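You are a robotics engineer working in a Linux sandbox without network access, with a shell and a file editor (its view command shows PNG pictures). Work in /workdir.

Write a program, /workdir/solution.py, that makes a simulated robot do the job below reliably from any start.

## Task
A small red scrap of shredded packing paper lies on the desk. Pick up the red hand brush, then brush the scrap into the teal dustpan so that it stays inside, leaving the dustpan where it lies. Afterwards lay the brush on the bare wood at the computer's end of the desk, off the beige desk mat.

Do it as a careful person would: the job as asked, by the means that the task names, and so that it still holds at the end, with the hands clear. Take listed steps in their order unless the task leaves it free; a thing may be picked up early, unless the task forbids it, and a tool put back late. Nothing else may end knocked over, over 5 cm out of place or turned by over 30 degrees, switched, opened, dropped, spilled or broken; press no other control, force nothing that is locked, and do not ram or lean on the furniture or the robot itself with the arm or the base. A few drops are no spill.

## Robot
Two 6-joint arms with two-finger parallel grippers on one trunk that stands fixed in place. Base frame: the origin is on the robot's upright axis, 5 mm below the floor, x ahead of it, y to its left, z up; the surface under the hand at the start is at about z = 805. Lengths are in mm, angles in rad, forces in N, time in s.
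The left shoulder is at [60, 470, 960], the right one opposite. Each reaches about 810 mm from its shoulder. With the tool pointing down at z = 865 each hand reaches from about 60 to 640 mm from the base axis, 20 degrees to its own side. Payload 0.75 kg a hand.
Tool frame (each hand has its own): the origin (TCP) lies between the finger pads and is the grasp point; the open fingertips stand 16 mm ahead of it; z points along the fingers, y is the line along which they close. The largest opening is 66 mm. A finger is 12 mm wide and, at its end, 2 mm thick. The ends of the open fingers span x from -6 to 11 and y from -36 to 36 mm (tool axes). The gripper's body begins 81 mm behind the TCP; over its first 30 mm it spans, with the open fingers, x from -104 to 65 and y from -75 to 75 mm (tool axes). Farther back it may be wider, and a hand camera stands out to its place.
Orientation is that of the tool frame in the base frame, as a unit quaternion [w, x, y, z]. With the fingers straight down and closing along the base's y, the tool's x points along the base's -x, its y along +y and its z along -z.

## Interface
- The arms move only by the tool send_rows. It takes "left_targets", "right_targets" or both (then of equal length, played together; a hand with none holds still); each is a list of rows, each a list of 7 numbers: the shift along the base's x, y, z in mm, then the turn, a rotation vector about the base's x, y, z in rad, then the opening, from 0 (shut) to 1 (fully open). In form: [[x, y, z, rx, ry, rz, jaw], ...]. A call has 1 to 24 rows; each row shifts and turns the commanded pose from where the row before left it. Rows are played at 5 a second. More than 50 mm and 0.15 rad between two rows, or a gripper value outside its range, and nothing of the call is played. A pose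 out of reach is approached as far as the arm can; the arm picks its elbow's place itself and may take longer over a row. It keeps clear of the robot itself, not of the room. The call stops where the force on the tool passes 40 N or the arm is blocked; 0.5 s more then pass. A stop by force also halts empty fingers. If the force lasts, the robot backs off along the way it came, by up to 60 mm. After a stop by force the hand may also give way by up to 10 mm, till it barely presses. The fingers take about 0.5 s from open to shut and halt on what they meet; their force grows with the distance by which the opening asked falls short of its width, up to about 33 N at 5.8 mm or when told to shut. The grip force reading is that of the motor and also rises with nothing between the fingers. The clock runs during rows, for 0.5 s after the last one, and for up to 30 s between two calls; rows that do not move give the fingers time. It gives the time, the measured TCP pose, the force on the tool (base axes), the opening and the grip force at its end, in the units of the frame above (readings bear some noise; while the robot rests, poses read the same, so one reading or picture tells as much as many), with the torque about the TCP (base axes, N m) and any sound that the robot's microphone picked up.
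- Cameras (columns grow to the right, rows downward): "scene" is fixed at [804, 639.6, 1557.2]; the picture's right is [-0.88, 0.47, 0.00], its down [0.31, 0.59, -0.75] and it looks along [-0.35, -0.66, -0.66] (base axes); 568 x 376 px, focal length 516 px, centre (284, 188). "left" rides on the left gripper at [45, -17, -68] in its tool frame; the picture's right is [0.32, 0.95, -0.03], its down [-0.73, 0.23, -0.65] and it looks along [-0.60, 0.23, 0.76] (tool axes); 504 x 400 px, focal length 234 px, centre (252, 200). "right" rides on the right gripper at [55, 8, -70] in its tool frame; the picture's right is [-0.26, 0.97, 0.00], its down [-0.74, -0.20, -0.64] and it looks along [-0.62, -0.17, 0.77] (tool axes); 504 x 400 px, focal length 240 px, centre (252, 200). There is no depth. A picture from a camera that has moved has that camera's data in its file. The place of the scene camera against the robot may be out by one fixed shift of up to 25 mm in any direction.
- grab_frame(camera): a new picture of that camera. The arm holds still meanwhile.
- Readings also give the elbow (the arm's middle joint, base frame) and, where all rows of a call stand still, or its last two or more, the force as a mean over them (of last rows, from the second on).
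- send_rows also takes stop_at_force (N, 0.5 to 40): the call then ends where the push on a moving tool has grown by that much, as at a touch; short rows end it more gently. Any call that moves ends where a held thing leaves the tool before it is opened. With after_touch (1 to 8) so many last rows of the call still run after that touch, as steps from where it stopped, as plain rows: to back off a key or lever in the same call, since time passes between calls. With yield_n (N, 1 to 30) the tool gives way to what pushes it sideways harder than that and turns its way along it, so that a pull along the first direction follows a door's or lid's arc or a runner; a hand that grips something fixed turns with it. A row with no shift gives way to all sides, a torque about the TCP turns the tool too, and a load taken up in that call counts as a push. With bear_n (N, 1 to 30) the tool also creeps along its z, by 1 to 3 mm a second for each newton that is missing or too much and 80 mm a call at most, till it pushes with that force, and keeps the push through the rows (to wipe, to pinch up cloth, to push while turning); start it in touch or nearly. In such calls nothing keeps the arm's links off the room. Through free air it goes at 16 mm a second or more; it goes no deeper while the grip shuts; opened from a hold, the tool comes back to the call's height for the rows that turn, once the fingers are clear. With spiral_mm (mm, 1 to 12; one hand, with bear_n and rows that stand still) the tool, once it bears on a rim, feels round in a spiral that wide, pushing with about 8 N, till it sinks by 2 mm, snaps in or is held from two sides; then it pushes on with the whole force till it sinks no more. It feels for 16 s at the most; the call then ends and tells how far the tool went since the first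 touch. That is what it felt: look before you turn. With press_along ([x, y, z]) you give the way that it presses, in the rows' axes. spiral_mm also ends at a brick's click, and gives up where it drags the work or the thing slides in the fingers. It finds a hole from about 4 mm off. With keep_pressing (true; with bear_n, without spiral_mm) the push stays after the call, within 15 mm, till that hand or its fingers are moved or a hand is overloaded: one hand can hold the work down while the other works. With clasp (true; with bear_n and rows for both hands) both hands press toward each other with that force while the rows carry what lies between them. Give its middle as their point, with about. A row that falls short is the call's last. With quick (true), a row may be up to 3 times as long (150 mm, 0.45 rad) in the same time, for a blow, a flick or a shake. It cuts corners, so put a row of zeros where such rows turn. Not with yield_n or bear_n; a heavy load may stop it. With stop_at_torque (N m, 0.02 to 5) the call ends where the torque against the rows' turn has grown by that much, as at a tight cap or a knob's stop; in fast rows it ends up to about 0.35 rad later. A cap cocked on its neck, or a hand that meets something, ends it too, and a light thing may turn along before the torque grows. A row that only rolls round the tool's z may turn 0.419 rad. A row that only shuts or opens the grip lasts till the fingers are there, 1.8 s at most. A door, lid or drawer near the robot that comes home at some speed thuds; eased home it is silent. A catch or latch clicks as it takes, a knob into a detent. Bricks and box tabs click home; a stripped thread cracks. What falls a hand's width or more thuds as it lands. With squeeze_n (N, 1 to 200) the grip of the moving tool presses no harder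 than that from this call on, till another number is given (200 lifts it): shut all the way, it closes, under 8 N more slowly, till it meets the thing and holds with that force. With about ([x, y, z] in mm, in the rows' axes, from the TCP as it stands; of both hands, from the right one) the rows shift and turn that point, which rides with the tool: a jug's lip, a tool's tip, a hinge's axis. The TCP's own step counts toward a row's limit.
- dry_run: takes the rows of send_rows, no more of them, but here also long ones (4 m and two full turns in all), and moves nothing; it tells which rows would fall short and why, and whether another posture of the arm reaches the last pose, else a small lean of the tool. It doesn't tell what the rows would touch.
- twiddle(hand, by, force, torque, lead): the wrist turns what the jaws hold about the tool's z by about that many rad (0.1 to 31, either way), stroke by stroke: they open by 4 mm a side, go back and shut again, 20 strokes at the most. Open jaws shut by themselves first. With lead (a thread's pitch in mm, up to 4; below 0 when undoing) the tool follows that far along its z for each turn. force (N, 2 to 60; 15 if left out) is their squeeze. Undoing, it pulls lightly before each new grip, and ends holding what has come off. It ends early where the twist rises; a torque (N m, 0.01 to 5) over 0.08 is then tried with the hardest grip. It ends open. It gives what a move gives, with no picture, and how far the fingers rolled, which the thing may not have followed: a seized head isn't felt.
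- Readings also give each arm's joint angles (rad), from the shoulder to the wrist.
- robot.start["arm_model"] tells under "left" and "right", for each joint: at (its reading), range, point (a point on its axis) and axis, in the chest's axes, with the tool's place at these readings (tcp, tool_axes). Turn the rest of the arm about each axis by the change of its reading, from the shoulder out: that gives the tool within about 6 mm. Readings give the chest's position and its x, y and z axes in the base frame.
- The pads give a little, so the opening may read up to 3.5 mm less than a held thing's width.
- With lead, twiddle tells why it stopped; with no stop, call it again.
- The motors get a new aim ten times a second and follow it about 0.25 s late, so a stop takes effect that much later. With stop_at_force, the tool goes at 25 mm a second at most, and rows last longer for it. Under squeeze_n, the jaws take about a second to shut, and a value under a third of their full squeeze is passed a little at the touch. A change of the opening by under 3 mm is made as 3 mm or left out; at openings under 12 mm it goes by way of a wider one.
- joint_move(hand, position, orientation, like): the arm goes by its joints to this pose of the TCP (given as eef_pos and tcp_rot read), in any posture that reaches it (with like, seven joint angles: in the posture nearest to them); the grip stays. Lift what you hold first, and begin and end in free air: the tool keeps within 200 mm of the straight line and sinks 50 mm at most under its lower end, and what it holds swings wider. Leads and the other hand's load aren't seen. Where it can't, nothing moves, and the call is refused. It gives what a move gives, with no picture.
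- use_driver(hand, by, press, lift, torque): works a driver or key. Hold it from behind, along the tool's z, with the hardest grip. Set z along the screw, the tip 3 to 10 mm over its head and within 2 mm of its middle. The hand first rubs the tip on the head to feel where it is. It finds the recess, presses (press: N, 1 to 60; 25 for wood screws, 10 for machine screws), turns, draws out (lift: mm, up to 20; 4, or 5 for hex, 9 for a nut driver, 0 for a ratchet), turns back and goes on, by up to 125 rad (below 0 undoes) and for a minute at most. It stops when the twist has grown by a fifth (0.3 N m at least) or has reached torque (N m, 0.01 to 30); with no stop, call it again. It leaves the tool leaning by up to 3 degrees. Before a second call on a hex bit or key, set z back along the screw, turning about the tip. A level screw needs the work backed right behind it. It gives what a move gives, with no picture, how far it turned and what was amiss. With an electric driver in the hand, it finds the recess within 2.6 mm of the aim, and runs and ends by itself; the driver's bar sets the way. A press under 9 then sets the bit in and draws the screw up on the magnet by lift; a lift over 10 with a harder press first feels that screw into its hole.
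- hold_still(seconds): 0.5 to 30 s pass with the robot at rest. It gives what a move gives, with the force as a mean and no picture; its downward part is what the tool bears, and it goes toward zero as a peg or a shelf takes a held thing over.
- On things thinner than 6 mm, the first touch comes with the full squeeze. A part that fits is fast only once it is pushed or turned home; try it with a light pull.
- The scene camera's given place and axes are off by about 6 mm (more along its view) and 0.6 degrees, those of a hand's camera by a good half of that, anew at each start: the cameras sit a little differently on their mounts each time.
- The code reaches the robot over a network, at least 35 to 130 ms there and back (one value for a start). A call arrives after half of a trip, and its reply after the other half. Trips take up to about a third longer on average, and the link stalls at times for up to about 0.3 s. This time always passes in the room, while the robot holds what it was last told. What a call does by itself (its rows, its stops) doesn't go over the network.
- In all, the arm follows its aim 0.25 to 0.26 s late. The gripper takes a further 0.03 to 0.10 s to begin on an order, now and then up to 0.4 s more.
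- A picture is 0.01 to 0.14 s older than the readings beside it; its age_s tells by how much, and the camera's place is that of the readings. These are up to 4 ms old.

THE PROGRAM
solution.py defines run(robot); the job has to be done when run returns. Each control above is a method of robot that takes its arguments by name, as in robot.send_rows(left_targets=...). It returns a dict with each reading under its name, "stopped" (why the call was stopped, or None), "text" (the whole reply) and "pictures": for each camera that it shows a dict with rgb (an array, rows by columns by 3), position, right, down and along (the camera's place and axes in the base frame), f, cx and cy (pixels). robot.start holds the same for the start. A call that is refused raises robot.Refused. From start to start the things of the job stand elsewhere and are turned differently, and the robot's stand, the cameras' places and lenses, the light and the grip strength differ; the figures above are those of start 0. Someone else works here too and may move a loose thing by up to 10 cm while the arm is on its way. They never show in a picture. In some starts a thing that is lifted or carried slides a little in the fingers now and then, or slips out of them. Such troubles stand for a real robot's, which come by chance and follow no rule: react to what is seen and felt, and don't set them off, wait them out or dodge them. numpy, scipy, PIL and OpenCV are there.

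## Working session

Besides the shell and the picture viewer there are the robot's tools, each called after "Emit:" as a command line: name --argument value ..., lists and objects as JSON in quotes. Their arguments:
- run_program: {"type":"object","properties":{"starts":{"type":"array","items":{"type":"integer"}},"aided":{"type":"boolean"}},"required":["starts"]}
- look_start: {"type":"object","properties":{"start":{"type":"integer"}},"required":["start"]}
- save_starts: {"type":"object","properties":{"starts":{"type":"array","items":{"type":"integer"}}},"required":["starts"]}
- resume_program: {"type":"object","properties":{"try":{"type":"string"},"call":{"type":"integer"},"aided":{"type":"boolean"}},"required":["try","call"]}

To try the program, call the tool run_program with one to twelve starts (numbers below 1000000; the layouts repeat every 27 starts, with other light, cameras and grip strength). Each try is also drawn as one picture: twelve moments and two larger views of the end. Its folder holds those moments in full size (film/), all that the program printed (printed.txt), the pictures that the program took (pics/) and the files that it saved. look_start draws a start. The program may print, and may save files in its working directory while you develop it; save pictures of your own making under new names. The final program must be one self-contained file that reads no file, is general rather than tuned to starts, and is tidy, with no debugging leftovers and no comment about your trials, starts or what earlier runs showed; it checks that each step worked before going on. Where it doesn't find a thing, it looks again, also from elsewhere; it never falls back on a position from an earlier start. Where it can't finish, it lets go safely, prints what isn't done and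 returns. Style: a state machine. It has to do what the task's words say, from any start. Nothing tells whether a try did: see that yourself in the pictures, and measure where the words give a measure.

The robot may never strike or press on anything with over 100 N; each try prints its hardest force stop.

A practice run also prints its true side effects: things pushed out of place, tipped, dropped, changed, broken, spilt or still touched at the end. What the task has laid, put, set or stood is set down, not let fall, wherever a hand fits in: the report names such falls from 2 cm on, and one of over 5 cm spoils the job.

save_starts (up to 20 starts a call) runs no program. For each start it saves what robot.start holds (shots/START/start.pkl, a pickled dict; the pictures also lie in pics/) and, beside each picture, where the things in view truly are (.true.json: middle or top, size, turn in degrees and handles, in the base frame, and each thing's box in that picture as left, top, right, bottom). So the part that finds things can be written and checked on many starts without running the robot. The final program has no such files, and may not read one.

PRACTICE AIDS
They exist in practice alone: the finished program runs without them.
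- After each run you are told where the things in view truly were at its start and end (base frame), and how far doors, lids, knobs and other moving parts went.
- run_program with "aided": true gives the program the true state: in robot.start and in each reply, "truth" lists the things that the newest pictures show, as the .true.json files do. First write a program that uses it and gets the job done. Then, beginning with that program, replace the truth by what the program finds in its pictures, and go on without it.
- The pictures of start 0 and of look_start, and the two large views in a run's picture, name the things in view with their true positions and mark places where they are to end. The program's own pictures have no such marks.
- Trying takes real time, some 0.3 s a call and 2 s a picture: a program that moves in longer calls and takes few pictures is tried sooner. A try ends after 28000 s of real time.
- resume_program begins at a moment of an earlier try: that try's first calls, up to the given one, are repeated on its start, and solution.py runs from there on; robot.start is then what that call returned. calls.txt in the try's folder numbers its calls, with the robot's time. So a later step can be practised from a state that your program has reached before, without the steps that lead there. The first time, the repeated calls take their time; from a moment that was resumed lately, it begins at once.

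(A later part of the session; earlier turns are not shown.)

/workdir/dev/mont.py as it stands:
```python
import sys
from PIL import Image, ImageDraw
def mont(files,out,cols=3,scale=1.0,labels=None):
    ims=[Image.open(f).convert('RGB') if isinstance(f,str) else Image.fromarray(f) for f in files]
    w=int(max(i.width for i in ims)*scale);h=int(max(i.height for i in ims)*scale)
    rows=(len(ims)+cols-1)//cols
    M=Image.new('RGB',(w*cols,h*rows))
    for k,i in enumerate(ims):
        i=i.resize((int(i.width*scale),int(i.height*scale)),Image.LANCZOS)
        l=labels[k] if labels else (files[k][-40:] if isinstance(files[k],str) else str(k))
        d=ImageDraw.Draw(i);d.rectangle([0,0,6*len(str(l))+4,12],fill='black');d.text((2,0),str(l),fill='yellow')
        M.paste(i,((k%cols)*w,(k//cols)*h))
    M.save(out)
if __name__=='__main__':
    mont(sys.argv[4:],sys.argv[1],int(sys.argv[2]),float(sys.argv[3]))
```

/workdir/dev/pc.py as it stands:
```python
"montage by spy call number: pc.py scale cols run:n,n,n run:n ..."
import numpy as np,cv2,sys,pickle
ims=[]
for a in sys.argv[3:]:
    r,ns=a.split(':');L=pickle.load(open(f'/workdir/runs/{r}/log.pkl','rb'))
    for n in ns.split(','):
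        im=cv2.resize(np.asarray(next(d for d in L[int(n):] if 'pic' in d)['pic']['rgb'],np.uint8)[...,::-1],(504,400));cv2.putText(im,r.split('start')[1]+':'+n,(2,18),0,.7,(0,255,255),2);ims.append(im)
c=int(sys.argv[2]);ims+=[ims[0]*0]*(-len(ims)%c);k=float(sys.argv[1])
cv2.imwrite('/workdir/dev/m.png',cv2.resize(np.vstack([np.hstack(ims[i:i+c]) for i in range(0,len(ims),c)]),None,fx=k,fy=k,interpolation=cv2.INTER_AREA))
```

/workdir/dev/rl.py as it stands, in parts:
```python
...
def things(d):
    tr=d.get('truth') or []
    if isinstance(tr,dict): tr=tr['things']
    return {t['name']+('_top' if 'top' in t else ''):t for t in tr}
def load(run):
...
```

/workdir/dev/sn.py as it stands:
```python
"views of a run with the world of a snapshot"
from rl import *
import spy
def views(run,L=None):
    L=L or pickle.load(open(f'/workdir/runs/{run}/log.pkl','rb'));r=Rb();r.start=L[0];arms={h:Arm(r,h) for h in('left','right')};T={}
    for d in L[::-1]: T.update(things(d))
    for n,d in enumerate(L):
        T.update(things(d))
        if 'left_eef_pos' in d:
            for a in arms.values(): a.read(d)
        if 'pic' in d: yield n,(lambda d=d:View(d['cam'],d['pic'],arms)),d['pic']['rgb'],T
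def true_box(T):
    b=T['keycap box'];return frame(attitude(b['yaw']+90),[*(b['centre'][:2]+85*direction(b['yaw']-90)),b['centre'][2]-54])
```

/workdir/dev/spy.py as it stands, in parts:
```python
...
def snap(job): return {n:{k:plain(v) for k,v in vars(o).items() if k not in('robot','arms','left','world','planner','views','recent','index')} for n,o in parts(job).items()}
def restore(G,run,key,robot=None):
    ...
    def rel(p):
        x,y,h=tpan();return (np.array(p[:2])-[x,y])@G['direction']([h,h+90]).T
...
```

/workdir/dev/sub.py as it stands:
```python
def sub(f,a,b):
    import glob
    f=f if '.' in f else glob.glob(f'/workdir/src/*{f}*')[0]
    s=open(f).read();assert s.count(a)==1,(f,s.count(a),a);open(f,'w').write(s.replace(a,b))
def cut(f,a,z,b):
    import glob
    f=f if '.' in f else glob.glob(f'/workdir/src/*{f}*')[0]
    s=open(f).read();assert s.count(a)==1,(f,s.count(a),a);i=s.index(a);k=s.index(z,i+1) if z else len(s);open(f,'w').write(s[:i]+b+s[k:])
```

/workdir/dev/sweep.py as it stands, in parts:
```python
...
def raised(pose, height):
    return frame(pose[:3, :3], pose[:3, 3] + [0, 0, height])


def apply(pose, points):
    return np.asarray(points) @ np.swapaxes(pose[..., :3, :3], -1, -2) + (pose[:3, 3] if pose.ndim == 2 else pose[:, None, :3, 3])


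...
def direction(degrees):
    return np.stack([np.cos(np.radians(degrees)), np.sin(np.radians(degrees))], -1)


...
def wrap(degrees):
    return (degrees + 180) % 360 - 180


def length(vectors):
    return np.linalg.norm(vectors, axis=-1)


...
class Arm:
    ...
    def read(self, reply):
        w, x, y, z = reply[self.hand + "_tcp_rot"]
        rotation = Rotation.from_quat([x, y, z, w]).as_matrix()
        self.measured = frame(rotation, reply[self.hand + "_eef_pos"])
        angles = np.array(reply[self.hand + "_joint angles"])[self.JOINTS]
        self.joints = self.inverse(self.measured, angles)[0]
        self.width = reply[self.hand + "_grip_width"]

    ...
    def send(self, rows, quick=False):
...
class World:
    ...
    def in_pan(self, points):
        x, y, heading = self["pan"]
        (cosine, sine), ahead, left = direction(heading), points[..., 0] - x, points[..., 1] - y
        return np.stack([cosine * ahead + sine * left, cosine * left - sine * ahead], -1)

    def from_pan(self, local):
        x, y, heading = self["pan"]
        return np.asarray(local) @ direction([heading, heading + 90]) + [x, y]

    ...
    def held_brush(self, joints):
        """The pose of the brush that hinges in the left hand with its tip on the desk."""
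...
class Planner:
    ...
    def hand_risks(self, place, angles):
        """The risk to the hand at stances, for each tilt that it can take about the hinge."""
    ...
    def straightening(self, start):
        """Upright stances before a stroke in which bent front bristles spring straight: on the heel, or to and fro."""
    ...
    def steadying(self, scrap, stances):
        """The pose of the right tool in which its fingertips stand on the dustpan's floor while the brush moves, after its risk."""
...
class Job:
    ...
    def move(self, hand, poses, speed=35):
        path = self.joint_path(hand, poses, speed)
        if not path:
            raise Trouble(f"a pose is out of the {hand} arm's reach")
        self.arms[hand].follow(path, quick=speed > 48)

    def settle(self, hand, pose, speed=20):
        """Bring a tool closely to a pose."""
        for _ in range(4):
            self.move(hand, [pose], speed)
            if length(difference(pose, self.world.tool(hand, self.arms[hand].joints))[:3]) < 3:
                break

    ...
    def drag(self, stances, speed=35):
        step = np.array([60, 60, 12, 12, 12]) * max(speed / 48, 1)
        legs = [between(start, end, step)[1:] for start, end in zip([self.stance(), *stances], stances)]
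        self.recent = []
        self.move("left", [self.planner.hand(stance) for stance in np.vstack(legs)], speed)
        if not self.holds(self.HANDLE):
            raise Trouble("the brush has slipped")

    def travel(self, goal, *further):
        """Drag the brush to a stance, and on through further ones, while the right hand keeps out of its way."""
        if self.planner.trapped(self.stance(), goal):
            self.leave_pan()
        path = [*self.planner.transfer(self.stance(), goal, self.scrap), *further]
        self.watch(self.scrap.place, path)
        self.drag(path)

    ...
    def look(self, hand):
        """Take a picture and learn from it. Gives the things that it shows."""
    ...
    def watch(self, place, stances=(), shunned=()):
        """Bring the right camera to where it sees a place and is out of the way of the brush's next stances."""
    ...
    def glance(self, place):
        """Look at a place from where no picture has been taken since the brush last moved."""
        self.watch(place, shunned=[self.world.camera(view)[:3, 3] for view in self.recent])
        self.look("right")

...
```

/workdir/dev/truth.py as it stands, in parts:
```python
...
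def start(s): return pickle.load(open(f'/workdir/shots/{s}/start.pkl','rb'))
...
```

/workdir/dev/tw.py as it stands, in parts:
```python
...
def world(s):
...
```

```bash
cd /workdir/dev; cat > hook3.py <<'EOF'


import sys
sys.path.insert(0, '/workdir/dev')
import spy
exec(open('/workdir/dev/corner.py').read())
exec(open('/workdir/dev/par.py').read())
run = spy.wrap(globals())
EOF
cat > corner.py <<'EOF'
import pickle
MOMENTS={('061_start435',58):57,('061_start462',57):0,('061_start455',48):0,('061_start482',49):0,('061_start484',97):0,('060_start418',45):0}
def tr(o):
    T=o.get('truth') or [];T=T['things'] if isinstance(T,dict) else T
    return {t['name']:t for t in T if 'centre' in t}
def begin(robot):
    for r,n in MOMENTS:
        S=pickle.load(open(f'/workdir/runs/{r}/snap.pkl','rb'))[n,'approach']
        if length(S['left']['measured'][:3,3]-robot.start['left_eef_pos'])<2:
            job=spy.restore(globals(),r,(n,'approach'),robot);job.views=[];job.recent=[];job.T=tr(robot.start);job.name=r
            for a in job.arms.values():
                def rd(reply,a=a,f=a.read): f(reply);job.now=tr(reply);job.T.update(job.now)
                a.read=rd
            return job
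    raise SystemError('no moment')
def tell(job):
    P=job.T['dustpan'];h=P['yaw']+180;o=P['centre'][:2]+171.5*direction(P['yaw']);rel=lambda p:(np.array(p[:2])-o)@direction([h,h+90]).T
    S=job.now.get('paper shred');B=job.now.get('hand brush');s=''
    if B:
        M=job.world.held_brush(job.left.joints);tip=B['centre']-M[:3,:3]@[-138,0,39];s+='B%d,%d/%d '%(*rel(tip).round(),wrap(B['yaw']-h-90))
    return s+('S%d,%d a%d t%d'%(*rel(S['centre']).round(),(S['yaw']-h)%180,S['tilt']) if S else 'S?')
def st(job,u,v,th,p,lean):
    return np.r_[job.world.from_pan([u,v]),wrap(job.world['pan'][2]+90+th),p,lean]
def perform(job,K,speed=20,brace=True):
    w=job.world;K=np.array([st(job,*k) for k in K]);job.look('right')
    job.travel(K[0],*job.planner.straightening(K[0]));job.watch(w.from_pan([-5,-70]),K[:3]);job.look('right');job.drag(K[:1]);o=[tell(job)]
    risk,touch=job.planner.steadying(job.scrap,K);p0=np.array(job.T['dustpan']['centre'])
    if brace:
        job.move("right", [raised(touch, 170), raised(touch, 30)]);job.settle("right", raised(touch, 12));job.move("right", [raised(touch, -12)], 8)
    try:
        for k in K[1:]: job.drag([k],speed);o.append(tell(job))
    finally:
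        print('brace %.1f'%risk,*o,sep=' | ')
        if brace: job.move("right", [raised(touch, 200)])
    job.glance(w.from_pan([10,K_v(job,K)]));job.left.send(np.zeros((1,6)));print('end',tell(job),'dpan',(job.T['dustpan']['centre']-p0).round(),[w.in_pan(c.place).round() for c in job.recent[-1].specks])
def K_v(job,K): return job.world.in_pan(K[-1])[1]
EOF
cat > par.py <<'EOF'
def run(robot):
    job=begin(robot);u,v=job.world.in_pan(job.scrap.place)
    perform(job,[(-23,v-40,58,11,22),(-23,-140,58,11,22),(-23,-118,58,11,22),(-23,-94,58,11,22),(-24,-66,40,7,22),(-24,-45,19,3.5,22),(-10,-38,19,3.5,22),(5,-32,19,4,22),(25,-25,19,7,20),(75,-10,25,12,17)])
EOF
cat sweep.py hook3.py > ../solution.py; python - <<'EOF'
import pickle
for r,n in(('061_start435',58),('061_start462',57),('061_start455',48),('061_start482',49),('061_start484',97),('060_start418',45)):
    l=open(f'../runs/{r}/calls.txt').read().split('\n');print(r,[x for x in l if x and x.split()[0].isdigit() and n-3<int(x.split()[0])<=n])
EOF
```

```text
061_start435 ['56 105.5 s grab_frame', '57 107.8 s send_rows', '58 107.9 s grab_frame']
061_start462 ['55 101.9 s grab_frame', '56 103.5 s send_rows', '57 103.7 s grab_frame']
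061_start455 ['46 103.9 s grab_frame', '47 105.5 s send_rows', '48 105.7 s grab_frame']
061_start482 ['47 112.5 s grab_frame', '48 114.6 s send_rows', '49 114.7 s grab_frame']
061_start484 ['95 197.1 s grab_frame', '96 198.7 s send_rows', '97 198.9 s grab_frame']
060_start418 ['43 110.5 s send_rows', '44 111.5 s send_rows', '45 111.6 s grab_frame']
```

Emit:
resume_program --try "061_start435" --call 57 --aided true

```text
start 435: the program ran to its end; ended at 146 s after 22 calls; force stops 0; side effects: hand brush is still touched; picture: runs/062_start435/film.png
truly, at the start (base frame, mm): hand brush middle [458.0, 174.0, 845.0], turned -91.0 degrees; paper shred middle [339.0, -84.0, 804.0], turned -8.0 degrees; dustpan top [609.0, -170.0, 808.0], turned -5.0 degrees; standing desk right end top [543.0, -88.0, 803.0], turned -91.0 degrees; dustpan middle [571.0, -167.0, 835.0], turned -5.0 degrees; computer glass door middle [531.0, -477.0, 928.0], turned to 0.0 degrees (shut 0.0, open 100.0); mouse middle [612.0, 292.0, 826.0], turned -103.0 degrees
truly, at the end (base frame, mm): hand brush middle [610.0, -51.0, 872.0], turned -63.0 degrees; paper shred middle [758.0, -44.0, 805.0], turned -92.0 degrees; dustpan top [605.0, -176.0, 808.0], turned -5.0 degrees; standing desk right end top [543.0, -88.0, 803.0], turned -91.0 degrees; dustpan middle [567.0, -173.0, 835.0], turned -5.0 degrees; mouse middle [612.0, 292.0, 826.0], turned -103.0 degrees; mini radio tuning dial middle [847.0, 102.0, 1014.0], turned to 0.0 degrees (shut 0.0, open 270.0); spare keyboard middle [830.0, 256.0, 893.0], turned -91.0 degrees; computer glass door middle [531.0, -477.0, 928.0], turned to 0.0 degrees (shut 0.0, open 100.0); mini radio middle [887.0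, 125.0, 999.0], turned -91.0 degrees; keycap box middle [876.0, -78.0, 857.0], turned -93.0 degrees; toadstool figure middle [882.0, 125.0, 1103.0], turned -71.0 degrees; desk keyboard second control key middle [605.0, 439.0, 833.0], slid to -0.0 (shut 0.0, open 4.0); desk keyboard backslash key middle [662.0, 442.0, 833.0], slid to -0.0 (shut 0.0, open 4.0); desk keyboard enter key middle [642.0, 449.0, 832.0], slid to -0.0 (shut 0.0, open 4.0); desk keyboard second shift key middle [623.0, 453.0, 833.0], slid to -0.0 (shut 0.0, open 4.0)
truly, parts that move: computer glass door turns from 0 (shut) to 100 (open) degrees: 0 at the start, 0 to 0 on the way, 0 at the end; desk keyboard second control key slides from 0 (shut) to 4 (open) mm: -0 at the start, -0 to -0 on the way, -0 at the end; desk keyboard menu key slides from 0 (shut) to 4 (open) mm: -0 at the start, -0 to -0 on the way, -0 at the end; desk keyboard second shift key slides from 0 (shut) to 4 (open) mm: -0 at the start, -0 to -0 on the way, -0 at the end; desk keyboard enter key slides from 0 (shut) to 4 (open) mm: -0 at the start, -0 to -0 on the way, -0 at the end; desk keyboard backslash key slides from 0 (shut) to 4 (open) mm: -0 at the start, -0 to -0 on the way, -0 at the end; desk keyboard backspace key slides from 0 (shut) to 4 (open) mm: -0 at the start, -0 to -0 on the way, -0 at the end; desk keyboard second alt key slides from 0 (shut) to 4 (open) mm: -0 at the start, -0 to -0 on the way, -0 at the end
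brace 1.9 | B-26,-201/61 S-11,-164 a90 t0 | B-24,-140/61 S-4,-144 a93 t2 | B-24,-115/61 S-3,-143 a93 t0 | B-24,-99/63 S-3,-143 a93 t0 | B-27,-72/45 S-3,-143 a93 t0 | B-21,-43/20 S-3,-143 a93 t0 | B-13,-41/21 S-3,-143 a93 t0 | B-5,-38/23 S-3,-143 a93 t0 | B16,-34/25 S-3,-143 a93 t0 | B68,-23/32 S-3,-143 a93 t0
end B65,-23/32 S-8,-145 a93 t0 dpan [-4. -6.  0.] [array([339.,   1.]), array([  -9., -146.])]
strokes 0 troubles 0 t 146.3 wall 201 cpu 4
    pic 21 r bp br(147 0.99 1.5) pa(178 0.76 5.3) found-pa(170 0.96 0.3) sc[339 1 L15 c0.43 d319] sc[-9 -146 L
```

```bash
cd /workdir; grep -n -A26 "def make_room" src_056/50_job.py; grep -n -A22 "def nudg\|def shov\|def room_" src_056/40_plan.py | head -60; grep -h -A7 MAKE_ROOM runs/056_start{381,403}/spy.txt | cut -c1-170 | head -60
```

```text
321:    def make_room(self):
322-        """Ease the box back a little where it stands too close to the lip for the brush to get in between."""
323-        stance = self.planner.before_box()
324-        self.travel(stance, self.world.from_pan([-30, -50]))
325-        self.confirm("box")
326-        self.made_room = True
327-        wanted, way = min(self.planner.gap() + 38, 88), np.r_[-self.world.box.inward, 0, 0, 0]
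328-        for _ in range(8):
329-            if self.planner.gap() > wanted - 3:
330-                break
331-            stance = stance + min(wanted - self.planner.gap(), 11) * way
332-            self.drag([stance], 6)
333-            self.confirm("box")
334-        self.drag([stance - 18 * way], 15)
335-        return self.find_scrap
336-
337-    def approach(self):
338-        """Plan the next stroke and bring the brush to its start."""
339-        self.stroke = stroke = self.planner.route(self.scrap)[1][0]
340-        if stroke.risk > 40:
341-            print("The scrap lies where the brush cannot safely get at it.")
342-            self.strokes_left = 0
343-            return self.lay_down
344-        self.planned_for = self.world.lip()
345-        path = self.planner.transfer(self.stance(), stroke.start, self.scrap)
346-        path += self.planner.straightening(stroke.start)
347-        self.watch(self.scrap.place, path)
MAKE_ROOM @28 t33
    drag 31 to -16 -146 -12 6 0 err 3 6 0 -3 2
    pic 32 r bpx br(135 0.98 1.4) pa(231 0.89 1.5) found-pa(232 0.90 0.3)
    drag 33 to -27 -144 -12 6 0 err 0 8 1 -2 1
    pic 34 r bpx br(128 0.98 0.8) pa(235 0.90 0.6) found-pa(235 0.90 0.4)
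    drag 35 to -38 -145 -12 6 0 err 0 1 0 -1 1
    pic 37 r bpx br(149 1.00 0.5) pa(192 0.86 1.4) found-pa(185 0.86 0.6)
    drag 38 to -49 -145 -12 6 0 err -4 -11 -1 -2 1
--
MAKE_ROOM @26 t31
    drag 29 to 0 -145 -4 6 0 err 5 8 1 -3 3
    pic 31 r bpx br(114 1.00 0.8) pa(165 0.86 1.0) found-pa(163 0.89 0.4)
    drag 32 to -11 -145 -4 6 0 err 3 3 1 -2 2
    pic 33 r bpx br(106 0.99 0.4) pa(171 0.89 0.7) found-pa(161 0.89 0.6)
    drag 34 to -21 -146 -4 6 0 err 4 4 0 -4 1
    pic 35 r bpx br(105 0.99 0.5) pa(171 0.89 0.4) found-pa(160 0.88 0.6)
    drag 36 to -32 -147 -4 6 0 err 3 1 0 -2 0
```

```bash
cd /workdir/dev; cat > e56.py <<'EOF'
from rl import *
for run,a,b in(('056_start381',30,56),('056_start403',28,54),('061_start435',66,72),('061_start484',104,116)):
    L=pickle.load(open(f'../runs/{run}/log.pkl','rb'));print(run)
    for n in range(a,b):
        d=L[n];T=things(d);B=T.get('hand brush');K=T.get('keycap box')
        if 'left_targets' in d['call'][1] and B and K: print(' ',n,np.round(d['left_eef_pos']),np.round(d['left_contact_force']),d['left_grip_width'],'B',np.round(B['centre']),B['yaw'],B['tilt'],'box',np.round(K['centre']),K['yaw'],K['tilt'])
print(K,T.get('standing desk right end_top'))
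EOF
python e56.py | sed 's/\. / /g; s/  */ /g'
```

```text
056_start381
 30 [570 236 891.] [-17 7 -0.] 21.6 B [625 133 853.] -63.0 5 box [875 -78 857.] -93.0 0
 31 [518 9 886.] [-13 18 0.] 21.9 B [645 -6 849.] -12.0 3 box [875 -78 857.] -93.0 0
 33 [523 8 891.] [-16 19 -0.] 21.8 B [649 -6 852.] -11.0 4 box [875 -78 857.] -93.0 0
 35 [534 3 896.] [-18 18 2.] 21.8 B [660 -12 855.] -11.0 5 box [884 -82 857.] -95.0 0
 38 [534 -6 890.] [-1 -6 2.] 21.8 B [663 -22 852.] -13.0 4 box [890 -89 857.] -91.0 0
 41 [536 -17 900.] [-5 3 1.] 22.1 B [662 -33 858.] -12.0 7 box [890 -91 857.] -90.0 0
 42 [538 -16 917.] [ -2 -1 -10.] 21.8 B [661 -33 866.] -13.0 10 box [890 -91 857.] -90.0 0
 54 [254 119 884.] [-0 -1 2.] 21.8 B [288 11 850.] -68.0 23 box [889 -92 857.] -90.0 0
056_start403
 32 [476 -30 890.] [-14 20 1.] 21.4 B [600 -20 855.] -3.0 5 box [837 -91 859.] -85.0 180
 34 [484 -28 883.] [ 7 -16 0.] 21.4 B [610 -17 852.] -4.0 4 box [843 -91 859.] -87.0 180
 36 [495 -29 890.] [-6 6 -1.] 21.8 B [621 -18 856.] -4.0 5 box [851 -91 860.] -90.0 180
 38 [498 -33 900.] [-21 21 0.] 21.8 B [624 -22 861.] -3.0 7 box [852 -92 860.] -90.0 180
 40 [500 -40 904.] [-24 16 4.] 22.3 B [625 -28 864.] -2.0 8 box [852 -92 860.] -90.0 180
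 43 [510 -41 898.] [-15 -10 5.] 22.6 B [631 -29 870.] -2.0 3 box [858 -92 869.] -90.0 173
 45 [511 -34 894.] [-10 -21 -4.] 23.0 B [635 -27 873.] -3.0 10 box [861 -92 873.] -90.0 170
 47 [512 -20 899.] [ 1 -19 -7.] 21.9 B [631 -19 871.] -7.0 12 box [858 -92 870.] -90.0 173
061_start435
 68 [662 121 867.] [ 2 -1 4.] 21.6 B [719 13 844.] -64.0 3 box [885 -78 857.] -91.0 0
 69 [664 115 865.] [ 1 -2 3.] 21.6 B [722 6 844.] -64.0 2 box [887 -79 857.] -91.0 0
061_start484
 107 [641 29 875.] [-22 11 6.] 21.6 B [694 -83 849.] -71.0 23 box [836 -91 860.] -85.0 180
 113 [556 3 904.] [-9 11 -4.] 21.6 B [620 -86 855.] -66.0 24 box [836 -91 859.] -85.0 180
{'name': 'keycap box', 'centre': [836.0, -91.0, 859.0], 'size': [200.0, 170.0, 108.0], 'yaw': -85.0, 'tilt': 180, 'foot_top_z': [805.0, 913.0]} {'name': 'standing desk right end', 'top': [506.0, -98.0, 805.0], 'size': [340.0, 440.0], 'yaw': -90.0}
```

```bash
cd /workdir/dev; cat > par.py <<'EOF'
def run(robot):
    job=begin(robot);u,v=job.world.in_pan(job.scrap.place)
    perform(job,[(-27,v-42,76,3.5,22),(-27,-150,76,3.5,22),(-27,-135,76,3.5,22),(-27,-121,74,3.5,22),(-27,-107,58,3.5,22),(-26,-89,42,3.5,22),(-25,-66,30,3.5,22),(-25,-42,19,3.5,22),(-10,-35,19,3.5,22),(5,-29,19,4.5,22),(25,-20,19,8,20),(75,-5,25,13,17)])
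EOF
cat sweep.py hook3.py > ../solution.py
```

```text
(no output)
```

Emit:
resume_program --try "061_start435" --call 57 --aided true

```text
start 435: the program ran to its end; ended at 147 s after 24 calls; force stops 0; side effects: hand brush is still touched; picture: runs/063_start435/film.png
truly, at the start (base frame, mm): hand brush middle [458.0, 174.0, 845.0], turned -91.0 degrees; paper shred middle [339.0, -84.0, 804.0], turned -8.0 degrees; dustpan top [609.0, -170.0, 808.0], turned -5.0 degrees; standing desk right end top [543.0, -88.0, 803.0], turned -91.0 degrees; dustpan middle [571.0, -167.0, 835.0], turned -5.0 degrees; computer glass door middle [531.0, -477.0, 928.0], turned to 0.0 degrees (shut 0.0, open 100.0); mouse middle [612.0, 292.0, 826.0], turned -103.0 degrees
truly, at the end (base frame, mm): hand brush middle [613.0, -54.0, 873.0], turned -62.0 degrees; dustpan top [608.0, -175.0, 808.0], turned -5.0 degrees; standing desk right end top [543.0, -88.0, 803.0], turned -91.0 degrees; dustpan middle [570.0, -172.0, 835.0], turned -5.0 degrees; mouse middle [612.0, 292.0, 826.0], turned -103.0 degrees; mini radio power button middle [854.0, 91.0, 980.0], slid to -0.0 (shut 0.0, open 2.0); mini radio tuning dial middle [847.0, 102.0, 1014.0], turned to 0.0 degrees (shut 0.0, open 270.0); computer glass door middle [531.0, -477.0, 928.0], turned to 0.0 degrees (shut 0.0, open 100.0); mini radio middle [887.0, 125.0, 999.0], turned -91.0 degrees; keycap box middle [877.0, -79.0, 857.0], turned -93.0 degrees; spare keyboard middle [830.0, 256.0, 893.0], turned -91.0 degrees; toadstool figure middle [882.0, 125.0, 1103.0], turned -71.0 degrees; desk keyboard second control key middle [605.0, 439.0, 833.0], slid to -0.0 (shut 0.0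, open 4.0); desk keyboard backslash key middle [662.0, 442.0, 833.0], slid to -0.0 (shut 0.0, open 4.0); desk keyboard enter key middle [642.0, 449.0, 832.0], slid to -0.0 (shut 0.0, open 4.0); desk keyboard second shift key middle [623.0, 453.0, 833.0], slid to -0.0 (shut 0.0, open 4.0)
truly, parts that move: computer glass door turns from 0 (shut) to 100 (open) degrees: 0 at the start, 0 to 0 on the way, 0 at the end; mini radio power button slides from 0 (shut) to 2 (open) mm: -0 at the start, -0 to -0 on the way, -0 at the end; mini radio tuning dial turns from 0 (shut) to 270 (open) degrees: 0 at the start, 0 to 0 on the way, 0 at the end; monitor power button slides from 0 (shut) to 2 (open) mm: -0 at the start, -0 to -0 on the way, -0 at the end; desk keyboard second control key slides from 0 (shut) to 4 (open) mm: -0 at the start, -0 to -0 on the way, -0 at the end; desk keyboard backslash key slides from 0 (shut) to 4 (open) mm: -0 at the start, -0 to -0 on the way, -0 at the end; desk keyboard second shift key slides from 0 (shut) to 4 (open) mm: -0 at the start, -0 to -0 on the way, -0 at the end; desk keyboard enter key slides from 0 (shut) to 4 (open) mm: -0 at the start, -0 to -0 on the way, -0 at the end
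brace 1.9 | B-27,-205/76 S-11,-164 a90 t0 | B-29,-146/76 S-8,-128 a85 t0 | B-29,-136/76 S-6,-120 a83 t0 | B-29,-121/74 S-5,-106 a84 t0 | B-29,-110/60 S-5,-104 a84 t0 | B-28,-93/44 S-5,-103 a81 t0 | B-24,-64/30 S0,-59 a91 t80 | B-22,-36/19 S4,-51 a112 t81 | B-11,-29/19 S12,-47 a108 t110 | B-1,-28/22 S13,-47 a115 t120 | B18,-26/24 S20,-45 a108 t170 | B66,-17/32 S69,-42 a31 t180
end B64,-21/33 S? dpan [-1. -5.  0.] [array([339.,   0.])]
strokes 0 troubles 0 t 147.1 wall 200 cpu 3
    pic 23 r bp br(145 0.99 1.4) pa(186 0.81 3.2) sc[339 0 L15 c0.42 d317]
```

Emit:
resume_program --try "061_start484" --call 96 --aided true

```text
start 484: the program ran to its end; ended at 237 s after 24 calls; force stops 0; side effects: hand brush is still touched; picture: runs/064_start484/film.png
truly, at the start (base frame, mm): hand brush middle [417.0, 163.0, 847.0], turned -90.0 degrees; paper shred middle [323.0, -169.0, 807.0], turned -1.0 degrees; dustpan top [587.0, -173.0, 810.0], turned 0.0 degrees; desk standing height button middle [238.0, -228.0, 742.0], slid to -0.0 (shut 0.0, open 2.0); desk sitting height button middle [238.0, -199.0, 742.0], slid to -0.0 (shut 0.0, open 2.0); desk down button middle [238.0, -170.0, 742.0], slid to -0.0 (shut 0.0, open 2.0); computer glass door middle [498.0, -487.0, 930.0], turned to 0.0 degrees (shut 0.0, open 100.0); desk up button middle [238.0, -141.0, 742.0], slid to -0.0 (shut 0.0, open 2.0); mouse middle [570.0, 283.0, 828.0], turned -102.0 degrees; dustpan middle [549.0, -173.0, 837.0], turned 0.0 degrees
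truly, at the end (base frame, mm): 
truly, parts that move: desk standing height button slides from 0 (shut) to 2 (open) mm: -0 at the start, -0 to -0 on the way, -0 at the end; desk sitting height button slides from 0 (shut) to 2 (open) mm: -0 at the start, -0 to -0 on the way, -0 at the end; desk down button slides from 0 (shut) to 2 (open) mm: -0 at the start, -0 to -0 on the way, -0 at the end; computer glass door turns from 0 (shut) to 100 (open) degrees: 0 at the start, 0 to 0 on the way, 0 at the end; desk up button slides from 0 (shut) to 2 (open) mm: -0 at the start, -0 to -0 on the way, -0 at the end; desk keyboard second control key slides from 0 (shut) to 4 (open) mm: -0 at the start, -0 to -0 on the way, -0 at the end; desk keyboard menu key slides from 0 (shut) to 4 (open) mm: -0 at the start, -0 to -0 on the way, -0 at the end; desk keyboard second shift key slides from 0 (shut) to 4 (open) mm: -0 at the start, -0 to -0 on the way, -0 at the end
brace 0.7 | B-27,-188/76 S-7,-147 a58 t0 | B-26,-146/77 S0,-132 a44 t0 | B-27,-136/77 S1,-126 a13 t0 | B-28,-123/76 S0,-124 a178 t4 | B-26,-113/61 S0,-124 a173 t1 | B-25,-97/45 S-2,-123 a144 t0 | S? | S? | S? | S? | S? | S?
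end S? dpan [2. 1. 0.] []
strokes 0 troubles 0 t 236.8 wall 229 cpu 3
    pic 23 r bp br(115 0.93 1.6) pa(206 0.65 5.7) found-pa(193 0.90 2.9)
```

```bash
cd /workdir/dev; python pc.py 1.3 3 064_start484:1,4,20; cut -c1-150 ../runs/064_start484/spy.txt
```

```text
    pic 0 l b found-br(165 1.00 0.7)
    pic 0 r bp br(57 0.97 0.6) found-pa(122 0.98 0.9)
    pic 1 r bp br(189 0.99 2.6) pa(168 0.99 0.5) sc[-8 -148 L23 c0.56 d376]
    drag 3 to -27 -189 -13 4 0 err -2 0 0 1 0
    pic 5 r bp br(45 0.96 1.0) pa(90 0.95 0.9) sc[-7 -147 L24 c0.60 d421]
    drag 6 to -27 -189 -13 4 22 err 0 -1 0 0 0
    drag 10 to -27 -150 -13 4 22 err 0 -2 0 0 0
    drag 11 to -27 -135 -13 4 22 err 0 2 0 0 0
    drag 12 to -27 -121 -15 4 22 err 1 3 0 1 0
    drag 13 to -27 -107 -31 4 22 err -1 5 1 2 -1
    drag 14 to -26 -89 -47 4 22 err -3 5 1 1 0
    drag 15 to -25 -66 -59 4 22 err -2 6 1 1 0
    drag 16 to -25 -42 -70 4 22 err -1 -2 0 -1 0
    drag 17 to -10 -35 -70 4 22 err 0 2 0 -1 0
    drag 18 to 5 -29 -70 4 22 err 2 -3 -1 0 0
    drag 19 to 25 -20 -70 8 20 err -1 -2 0 0 0
    drag 20 to 75 -5 -64 13 17 err -3 -1 0 1 0
    pic 23 r bp br(115 0.93 1.6) pa(206 0.65 5.7) found-pa(193 0.90 2.9)
```

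View /workdir/dev/m.png

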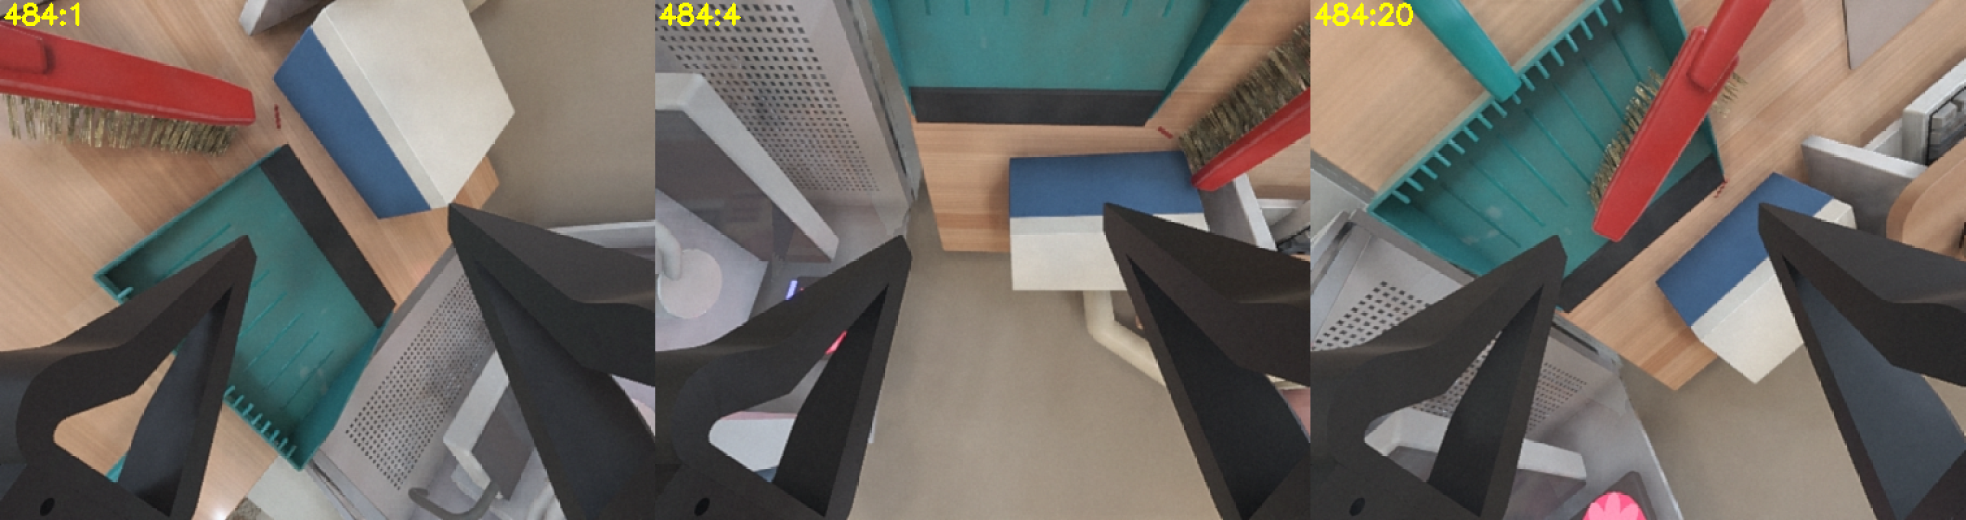

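```bash
cd /workdir/dev; cat > par.py <<'EOF'
def run(robot):
    job=begin(robot);w=job.world;u,v=w.in_pan(job.scrap.place);U=min(-28,u-14)
    def tmin(lean):
        ts=np.arange(18,50.);return ts[np.argmax([job.planner.hand_risks(*np.split(st(job,-24,10,t,3.5,lean),[2])).min()<3 for t in ts])]
    l=22 if tmin(22)<26 else 29;t=tmin(l);print(job.name,t,l)
    perform(job,[(U,v-40,78,3.5,22),(U,-121,76,3.5,22),((U-28)/2,-100,58,4,22),(-26,-75,48,5.5,22),(-24,-45,42,6.5,22),(-24,-25,38,6,22),(-24,-5,(38+t)/2,4,l),(-24,10,t,3.5,l),(-8,16,t,3.5,l),(15,22,24,5,22),(45,30,27,6,20),(95,40,30,7,17)])
EOF
python - <<'EOF'
from sub import *
sub('corner.py',"job.watch(w.from_pan([-5,-70]),K[:3]);job.look('right');","")
EOF
cat sweep.py hook3.py > ../solution.py
```

```text
(no output)
```

Emit:
resume_program --try "061_start435" --call 57 --aided true

```text
start 435: the program ran to its end; ended at 138 s after 22 calls; force stops 0; side effects: hand brush is still touched; picture: runs/065_start435/film.png
truly, at the start (base frame, mm): hand brush middle [458.0, 174.0, 845.0], turned -91.0 degrees; paper shred middle [339.0, -84.0, 804.0], turned -8.0 degrees; dustpan top [609.0, -170.0, 808.0], turned -5.0 degrees; standing desk right end top [543.0, -88.0, 803.0], turned -91.0 degrees; dustpan middle [571.0, -167.0, 835.0], turned -5.0 degrees; computer glass door middle [531.0, -477.0, 928.0], turned to 0.0 degrees (shut 0.0, open 100.0); mouse middle [612.0, 292.0, 826.0], turned -103.0 degrees
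truly, at the end (base frame, mm): hand brush middle [575.0, -99.0, 858.0], turned -61.0 degrees; paper shred middle [752.0, -141.0, 805.0], turned -126.0 degrees; dustpan top [608.0, -175.0, 808.0], turned -5.0 degrees; standing desk right end top [543.0, -88.0, 803.0], turned -91.0 degrees; dustpan middle [570.0, -172.0, 835.0], turned -5.0 degrees; mouse middle [612.0, 292.0, 826.0], turned -103.0 degrees; mini radio power button middle [854.0, 91.0, 980.0], slid to -0.0 (shut 0.0, open 2.0); mini radio tuning dial middle [847.0, 102.0, 1014.0], turned to 0.0 degrees (shut 0.0, open 270.0); computer middle [760.0, -502.0, 913.0], turned -91.0 degrees; keycap box middle [882.0, -81.0, 857.0], turned -92.0 degrees; elephant plush middle [828.0, -470.0, 1239.0]; mini radio middle [887.0, 125.0, 999.0], turned -91.0 degrees; spare keyboard middle [830.0, 256.0, 893.0], turned -91.0 degrees; toadstool figure middle [882.0, 125.0, 1103.0], turned -71.0 degrees
truly, parts that move: computer glass door turns from 0 (shut) to 100 (open) degrees: 0 at the start, 0 to 0 on the way, 0 at the end; mini radio power button slides from 0 (shut) to 2 (open) mm: -0 at the start, -0 to -0 on the way, -0 at the end; mini radio tuning dial turns from 0 (shut) to 270 (open) degrees: 0 at the start, 0 to 0 on the way, 0 at the end; monitor power button slides from 0 (shut) to 2 (open) mm: -0 at the start, -0 to -0 on the way, -0 at the end; desk keyboard second control key slides from 0 (shut) to 4 (open) mm: -0 at the start, -0 to -0 on the way, -0 at the end; desk keyboard backslash key slides from 0 (shut) to 4 (open) mm: -0 at the start, -0 to -0 on the way, -0 at the end; desk keyboard second shift key slides from 0 (shut) to 4 (open) mm: -0 at the start, -0 to -0 on the way, -0 at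 the end; desk keyboard enter key slides from 0 (shut) to 4 (open) mm: -0 at the start, -0 to -0 on the way, -0 at the end
061_start435 23.0 22
brace 1.9 | B-27,-202/78 S? | B-29,-121/76 S? | B-31,-105/61 S? | B-30,-86/52 S? | B-25,-45/43 S? | B-26,-26/40 S? | B-17,4/28 S? | B-15,22/21 S? | B-4,26/22 S? | B10,22/27 S? | B38,19/32 S? | B92,32/33 S?
end B90,28/34 S-7,-47 a59 t7 dpan [-1. -5.  0.] [array([ -9., -45.])]
strokes 0 troubles 0 t 137.9 wall 159 cpu 3
    pic 21 r bp br(74 0.99 1.5) pa(78 0.32 5.1) sc[-9 -45 L25 c0.44 d388]
```

Emit:
resume_program --try "061_start482" --call 48 --aided true

```text
start 482: the program ran to its end; ended at 153 s after 23 calls; force stops 0; side effects: hand brush is still touched; picture: runs/066_start482/film.png
truly, at the start (base frame, mm): hand brush middle [442.0, 166.0, 840.0], turned -93.0 degrees; paper shred middle [322.0, 22.0, 799.0], turned 75.0 degrees; dustpan top [546.0, -173.0, 803.0], turned -21.0 degrees; standing desk right end top [520.0, -98.0, 798.0], turned -93.0 degrees; desk up button middle [251.0, -130.0, 735.0], slid to -0.0 (shut 0.0, open 2.0); desk down button middle [250.0, -159.0, 735.0], slid to -0.0 (shut 0.0, open 2.0); desk sitting height button middle [248.0, -188.0, 735.0], slid to -0.0 (shut 0.0, open 2.0); desk standing height button middle [247.0, -217.0, 735.0], slid to -0.0 (shut 0.0, open 2.0); mouse middle [599.0, 280.0, 821.0], turned -105.0 degrees; dustpan middle [511.0, -159.0, 830.0], turned -21.0 degrees
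truly, at the end (base frame, mm): hand brush middle [534.0, -97.0, 851.0], turned -77.0 degrees; paper shred middle [691.0, -182.0, 800.0], turned 70.0 degrees; dustpan top [547.0, -172.0, 803.0], turned -21.0 degrees; standing desk right end top [520.0, -98.0, 798.0], turned -93.0 degrees; dustpan middle [512.0, -159.0, 830.0], turned -21.0 degrees; mouse scroll wheel middle [627.0, 266.0, 828.0], turned to 0.0 degrees (shut 0.0, open 360.0); mouse middle [599.0, 280.0, 821.0], turned -105.0 degrees; computer glass door middle [497.0, -487.0, 923.0], turned to 0.0 degrees (shut 0.0, open 100.0); mini radio power button middle [836.0, 72.0, 975.0], slid to -0.0 (shut 0.0, open 2.0); mini radio tuning dial middle [829.0, 83.0, 1009.0], turned to 0.0 degrees (shut 0.0, open 270.0); keycap box middle [857.0, -110.0, 852.0], turned -98.0 degrees; monitor power button middle [822.0, 188.0, 1010.0], slid to -0.0 (shut 0.0, open 2.0); spare keyboard middle [816.0, 238.0, 888.0], turned -93.0 degrees; mini radio middle [870.0, 105.0, 994.0], turned -93.0 degrees; computer middle [725.0, -519.0, 908.0], turned -93.0 degrees; toadstool figure middle [865.0, 105.0, 1098.0], turned -73.0 degrees
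truly, parts that move: desk up button slides from 0 (shut) to 2 (open) mm: -0 at the start, -0 to -0 on the way, -0 at the end; desk down button slides from 0 (shut) to 2 (open) mm: -0 at the start, -0 to -0 on the way, -0 at the end; desk sitting height button slides from 0 (shut) to 2 (open) mm: -0 at the start, -0 to -0 on the way, -0 at the end; desk standing height button slides from 0 (shut) to 2 (open) mm: -0 at the start, -0 to -0 on the way, -0 at the end; desk keyboard second control key slides from 0 (shut) to 4 (open) mm: -0 at the start, -0 to -0 on the way, -0 at the end; monitor power button slides from 0 (shut) to 2 (open) mm: -0 at the start, -0 to -0 on the way, -0 at the end; desk keyboard second shift key slides from 0 (shut) to 4 (open) mm: -0 at the start, -0 to -0 on the way, -0 at the end; mini radio tuning dial turns from 0 (shut) to 270 (open) degrees: 0 at the start, 0 to 0 on the way, 0 at the end
061_start482 29.0 29
brace 0.8 | B-32,-187/78 S-21,-152 a84 t0 | B-33,-119/77 S-18,-106 a74 t0 | B-32,-99/61 S-16,-100 a70 t0 | B-30,-71/51 S-8,-64 a83 t0 | B-27,-41/45 S-3,-49 a89 t3 | B-21,-13/39 S-3,-38 a90 t6 | B-17,10/33 S-3,-38 a90 t0 | B-15,24/28 S-3,-38 a90 t0 | B-6,28/30 S-3,-38 a90 t0 | B23,34/24 S-3,-38 a90 t0 | B44,34/30 S-3,-38 a90 t0 | B96,43/33 S-2,-38 a90 t0
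end B92,41/34 S-4,-43 a91 t0 dpan [1. 0. 0.] [array([ -6., -40.])]
strokes 0 troubles 0 t 152.7 wall 195 cpu 4
    pic 22 r bp br(163 0.92 2.9) pa(101 0.24 1.7) sc[-6 -40 L22 c0.52 d352]
```

Emit:
resume_program --try "061_start462" --call 56 --aided true

```text
start 462: the program ran to its end; ended at 136 s after 22 calls; force stops 0; side effects: hand brush is still touched; picture: runs/067_start462/film.png
truly, at the start (base frame, mm): hand brush middle [458.0, 174.0, 845.0], turned -91.0 degrees; paper shred middle [339.0, -84.0, 804.0], turned -8.0 degrees; dustpan top [609.0, -170.0, 808.0], turned -5.0 degrees; standing desk right end top [543.0, -88.0, 803.0], turned -91.0 degrees; desk down button middle [274.0, -157.0, 740.0], slid to -0.0 (shut 0.0, open 2.0); desk up button middle [275.0, -128.0, 740.0], slid to -0.0 (shut 0.0, open 2.0); desk sitting height button middle [274.0, -186.0, 740.0], slid to -0.0 (shut 0.0, open 2.0); desk standing height button middle [273.0, -215.0, 740.0], slid to -0.0 (shut 0.0, open 2.0); dustpan middle [571.0, -167.0, 835.0], turned -5.0 degrees; mouse middle [612.0, 292.0, 826.0], turned -103.0 degrees; computer glass door middle [531.0, -477.0, 928.0], turned to 0.0 degrees (shut 0.0, open 100.0)
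truly, at the end (base frame, mm): hand brush middle [576.0, -97.0, 859.0], turned -60.0 degrees; paper shred middle [763.0, -120.0, 805.0], turned -101.0 degrees; dustpan top [607.0, -177.0, 808.0], turned -5.0 degrees; standing desk right end top [543.0, -88.0, 803.0], turned -91.0 degrees; dustpan middle [569.0, -173.0, 835.0], turned -5.0 degrees; computer glass door middle [531.0, -477.0, 928.0], turned to 0.0 degrees (shut 0.0, open 100.0); mouse middle [612.0, 292.0, 826.0], turned -103.0 degrees; keycap box middle [880.0, -80.0, 857.0], turned -92.0 degrees; computer middle [760.0, -502.0, 913.0], turned -91.0 degrees; spare keyboard middle [830.0, 256.0, 893.0], turned -91.0 degrees
truly, parts that move: desk down button slides from 0 (shut) to 2 (open) mm: -0 at the start, -0 to -0 on the way, -0 at the end; desk up button slides from 0 (shut) to 2 (open) mm: -0 at the start, -0 to -0 on the way, -0 at the end; desk sitting height button slides from 0 (shut) to 2 (open) mm: -0 at the start, -0 to -0 on the way, -0 at the end; desk standing height button slides from 0 (shut) to 2 (open) mm: -0 at the start, -0 to -0 on the way, -0 at the end; computer glass door turns from 0 (shut) to 100 (open) degrees: 0 at the start, 0 to 0 on the way, 0 at the end; desk keyboard second control key slides from 0 (shut) to 4 (open) mm: -0 at the start, -0 to -0 on the way, -0 at the end; desk keyboard menu key slides from 0 (shut) to 4 (open) mm: -0 at the start, -0 to -0 on the way, -0 at the end; desk keyboard second shift key slides from 0 (shut) to 4 (open) mm: -0 at the start, -0 to -0 on the way, -0 at the end
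061_start462 23.0 22
brace 1.9 | B-28,-190/79 S-12,-154 a78 t0 | B-30,-122/78 S-10,-104 a75 t0 | B-29,-108/62 S-10,-104 a75 t0 | B-30,-88/53 S-8,-97 a72 t0 | B-26,-52/46 S-7,-77 a90 t1 | B-28,-36/42 S-14,-67 a84 t0 | B-18,1/31 S-14,-67 a84 t0 | B-16,18/22 S-14,-67 a84 t0 | B-7,20/24 S-14,-67 a84 t0 | B14,21/26 S-14,-67 a84 t0 | B41,18/32 S-14,-67 a84 t0 | B91,26/35 S-14,-67 a84 t0
end B89,26/35 S-17,-70 a84 t0 dpan [-2. -6.  0.] [array([-19., -70.])]
strokes 0 troubles 0 t 135.9 wall 130 cpu 3
    pic 21 r bp br(81 0.96 1.5) pa(87 0.40 5.5) found-pa(88 0.92 0.3) sc[-19 -70 L23 c0.49 d373]
```

```bash
cd /workdir/dev; cat > e57.py <<'EOF'
from sn import *
for run,src,n in(('063_start435','061_start435',58),('064_start484','061_start484',97),('065_start435','061_start435',58),('066_start482','061_start482',49),('067_start462','061_start462',57)):
    L=pickle.load(open(f'../runs/{run}/log.pkl','rb'));j=spy.restore(vars(sweep),src,(n,'approach'));w=j.world;w['rise'][0]=0;o=[];T={}
    for d in L[1:]:
        T.update(things(d))
        if 'left_targets' not in d['call'][1]: continue
        j.left.read(d);B=things(d).get('hand brush');P=w.held_brush(j.left.joints)
        if not B: continue
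        h,l,p=Rotation.from_matrix(P[:3,:3]).as_euler('ZXY',degrees=True);z0=T['standing desk right end_top']['top'][2] if 'standing desk right end_top' in T else 805.3
        dz=B['centre'][2]-z0-(apply(P,[-138,0,39])[2]-w.desk);D=T['dustpan']
        o.append('v%d p%.1f l%d up%.0f pan%.0f,%.0f'%(w.in_pan(P[:2,3])[1],p,l,dz*252/114,*np.mod(D['centre'][:2],100)))
    print(run,*o[1:],sep=' | ')
EOF
python e57.py
```

```text
063_start435 | v-206 p2.6 l22 up0 pan71,33 | v-147 p2.9 l21 up1 pan73,30 | v-137 p3.2 l21 up2 pan73,30 | v-121 p3.2 l21 up1 pan73,30 | v-108 p4.5 l21 up-2 pan73,30 | v-92 p4.0 l22 up-7 pan73,30 | v-66 p2.9 l21 up3 pan73,30 | v-41 p3.3 l22 up3 pan73,30 | v-33 p3.0 l21 up2 pan73,30 | v-32 p6.6 l21 up-1 pan73,30 | v-26 p10.6 l20 up-7 pan73,30 | v-15 p16.1 l17 up-7 pan73,30 | v-16 p16.4 l17 up-6 pan70,28
064_start484 | v-191 p3.0 l22 up4 pan43,20 | v-151 p3.3 l22 up3 pan45,21 | v-139 p3.4 l21 up2 pan45,21 | v-126 p3.7 l21 up0 pan45,21 | v-114 p4.9 l21 up-3 pan45,21 | v-97 p4.1 l21 up-6 pan45,21
065_start435 | v-201 p2.3 l22 up-1 pan71,33 | v-121 p3.0 l21 up2 pan73,30 | v-103 p5.1 l21 up-6 pan73,30 | v-81 p6.3 l22 up-11 pan73,30 | v-45 p6.2 l22 up3 pan73,30 | v-27 p5.5 l21 up1 pan73,30 | v0 p2.9 l22 up19 pan73,30 | v15 p2.7 l21 up10 pan73,30 | v20 p1.7 l21 up7 pan73,30 | v19 p7.6 l21 up-2 pan73,30 | v20 p9.1 l20 up-8 pan73,30 | v33 p9.1 l17 up-8 pan73,30 | v34 p9.2 l17 up-6 pan70,28
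066_start482 | v-191 p3.1 l22 up-0 pan11,41 | v-127 p3.3 l21 up-1 pan14,42 | v-105 p4.7 l21 up-6 pan14,42 | v-79 p5.8 l21 up-2 pan14,42 | v-50 p6.9 l22 up-1 pan14,42 | v-23 p5.5 l22 up2 pan14,42 | v-3 p3.6 l28 up7 pan14,42 | v10 p3.4 l29 up4 pan14,42 | v16 p3.5 l28 up1 pan14,42 | v22 p4.9 l22 up5 pan14,42 | v25 p7.7 l19 up-2 pan14,42 | v36 p7.8 l16 up-5 pan15,42 | v36 p7.8 l16 up-4 pan12,41
067_start462 | v-194 p2.3 l21 up6 pan71,33 | v-121 p2.6 l21 up7 pan72,29 | v-105 p4.6 l21 up-1 pan72,29 | v-84 p5.6 l21 up-1 pan72,29 | v-49 p7.3 l21 up-1 pan72,29 | v-33 p6.9 l21 up-1 pan72,29 | v-1 p2.9 l22 up10 pan72,29 | v13 p2.2 l21 up15 pan72,29 | v17 p3.1 l21 up6 pan72,29 | v19 p4.6 l21 up5 pan72,29 | v21 p9.4 l19 up-3 pan72,29 | v30 p8.8 l16 up-5 pan72,29 | v31 p8.8 l16 up-2 pan69,27
```

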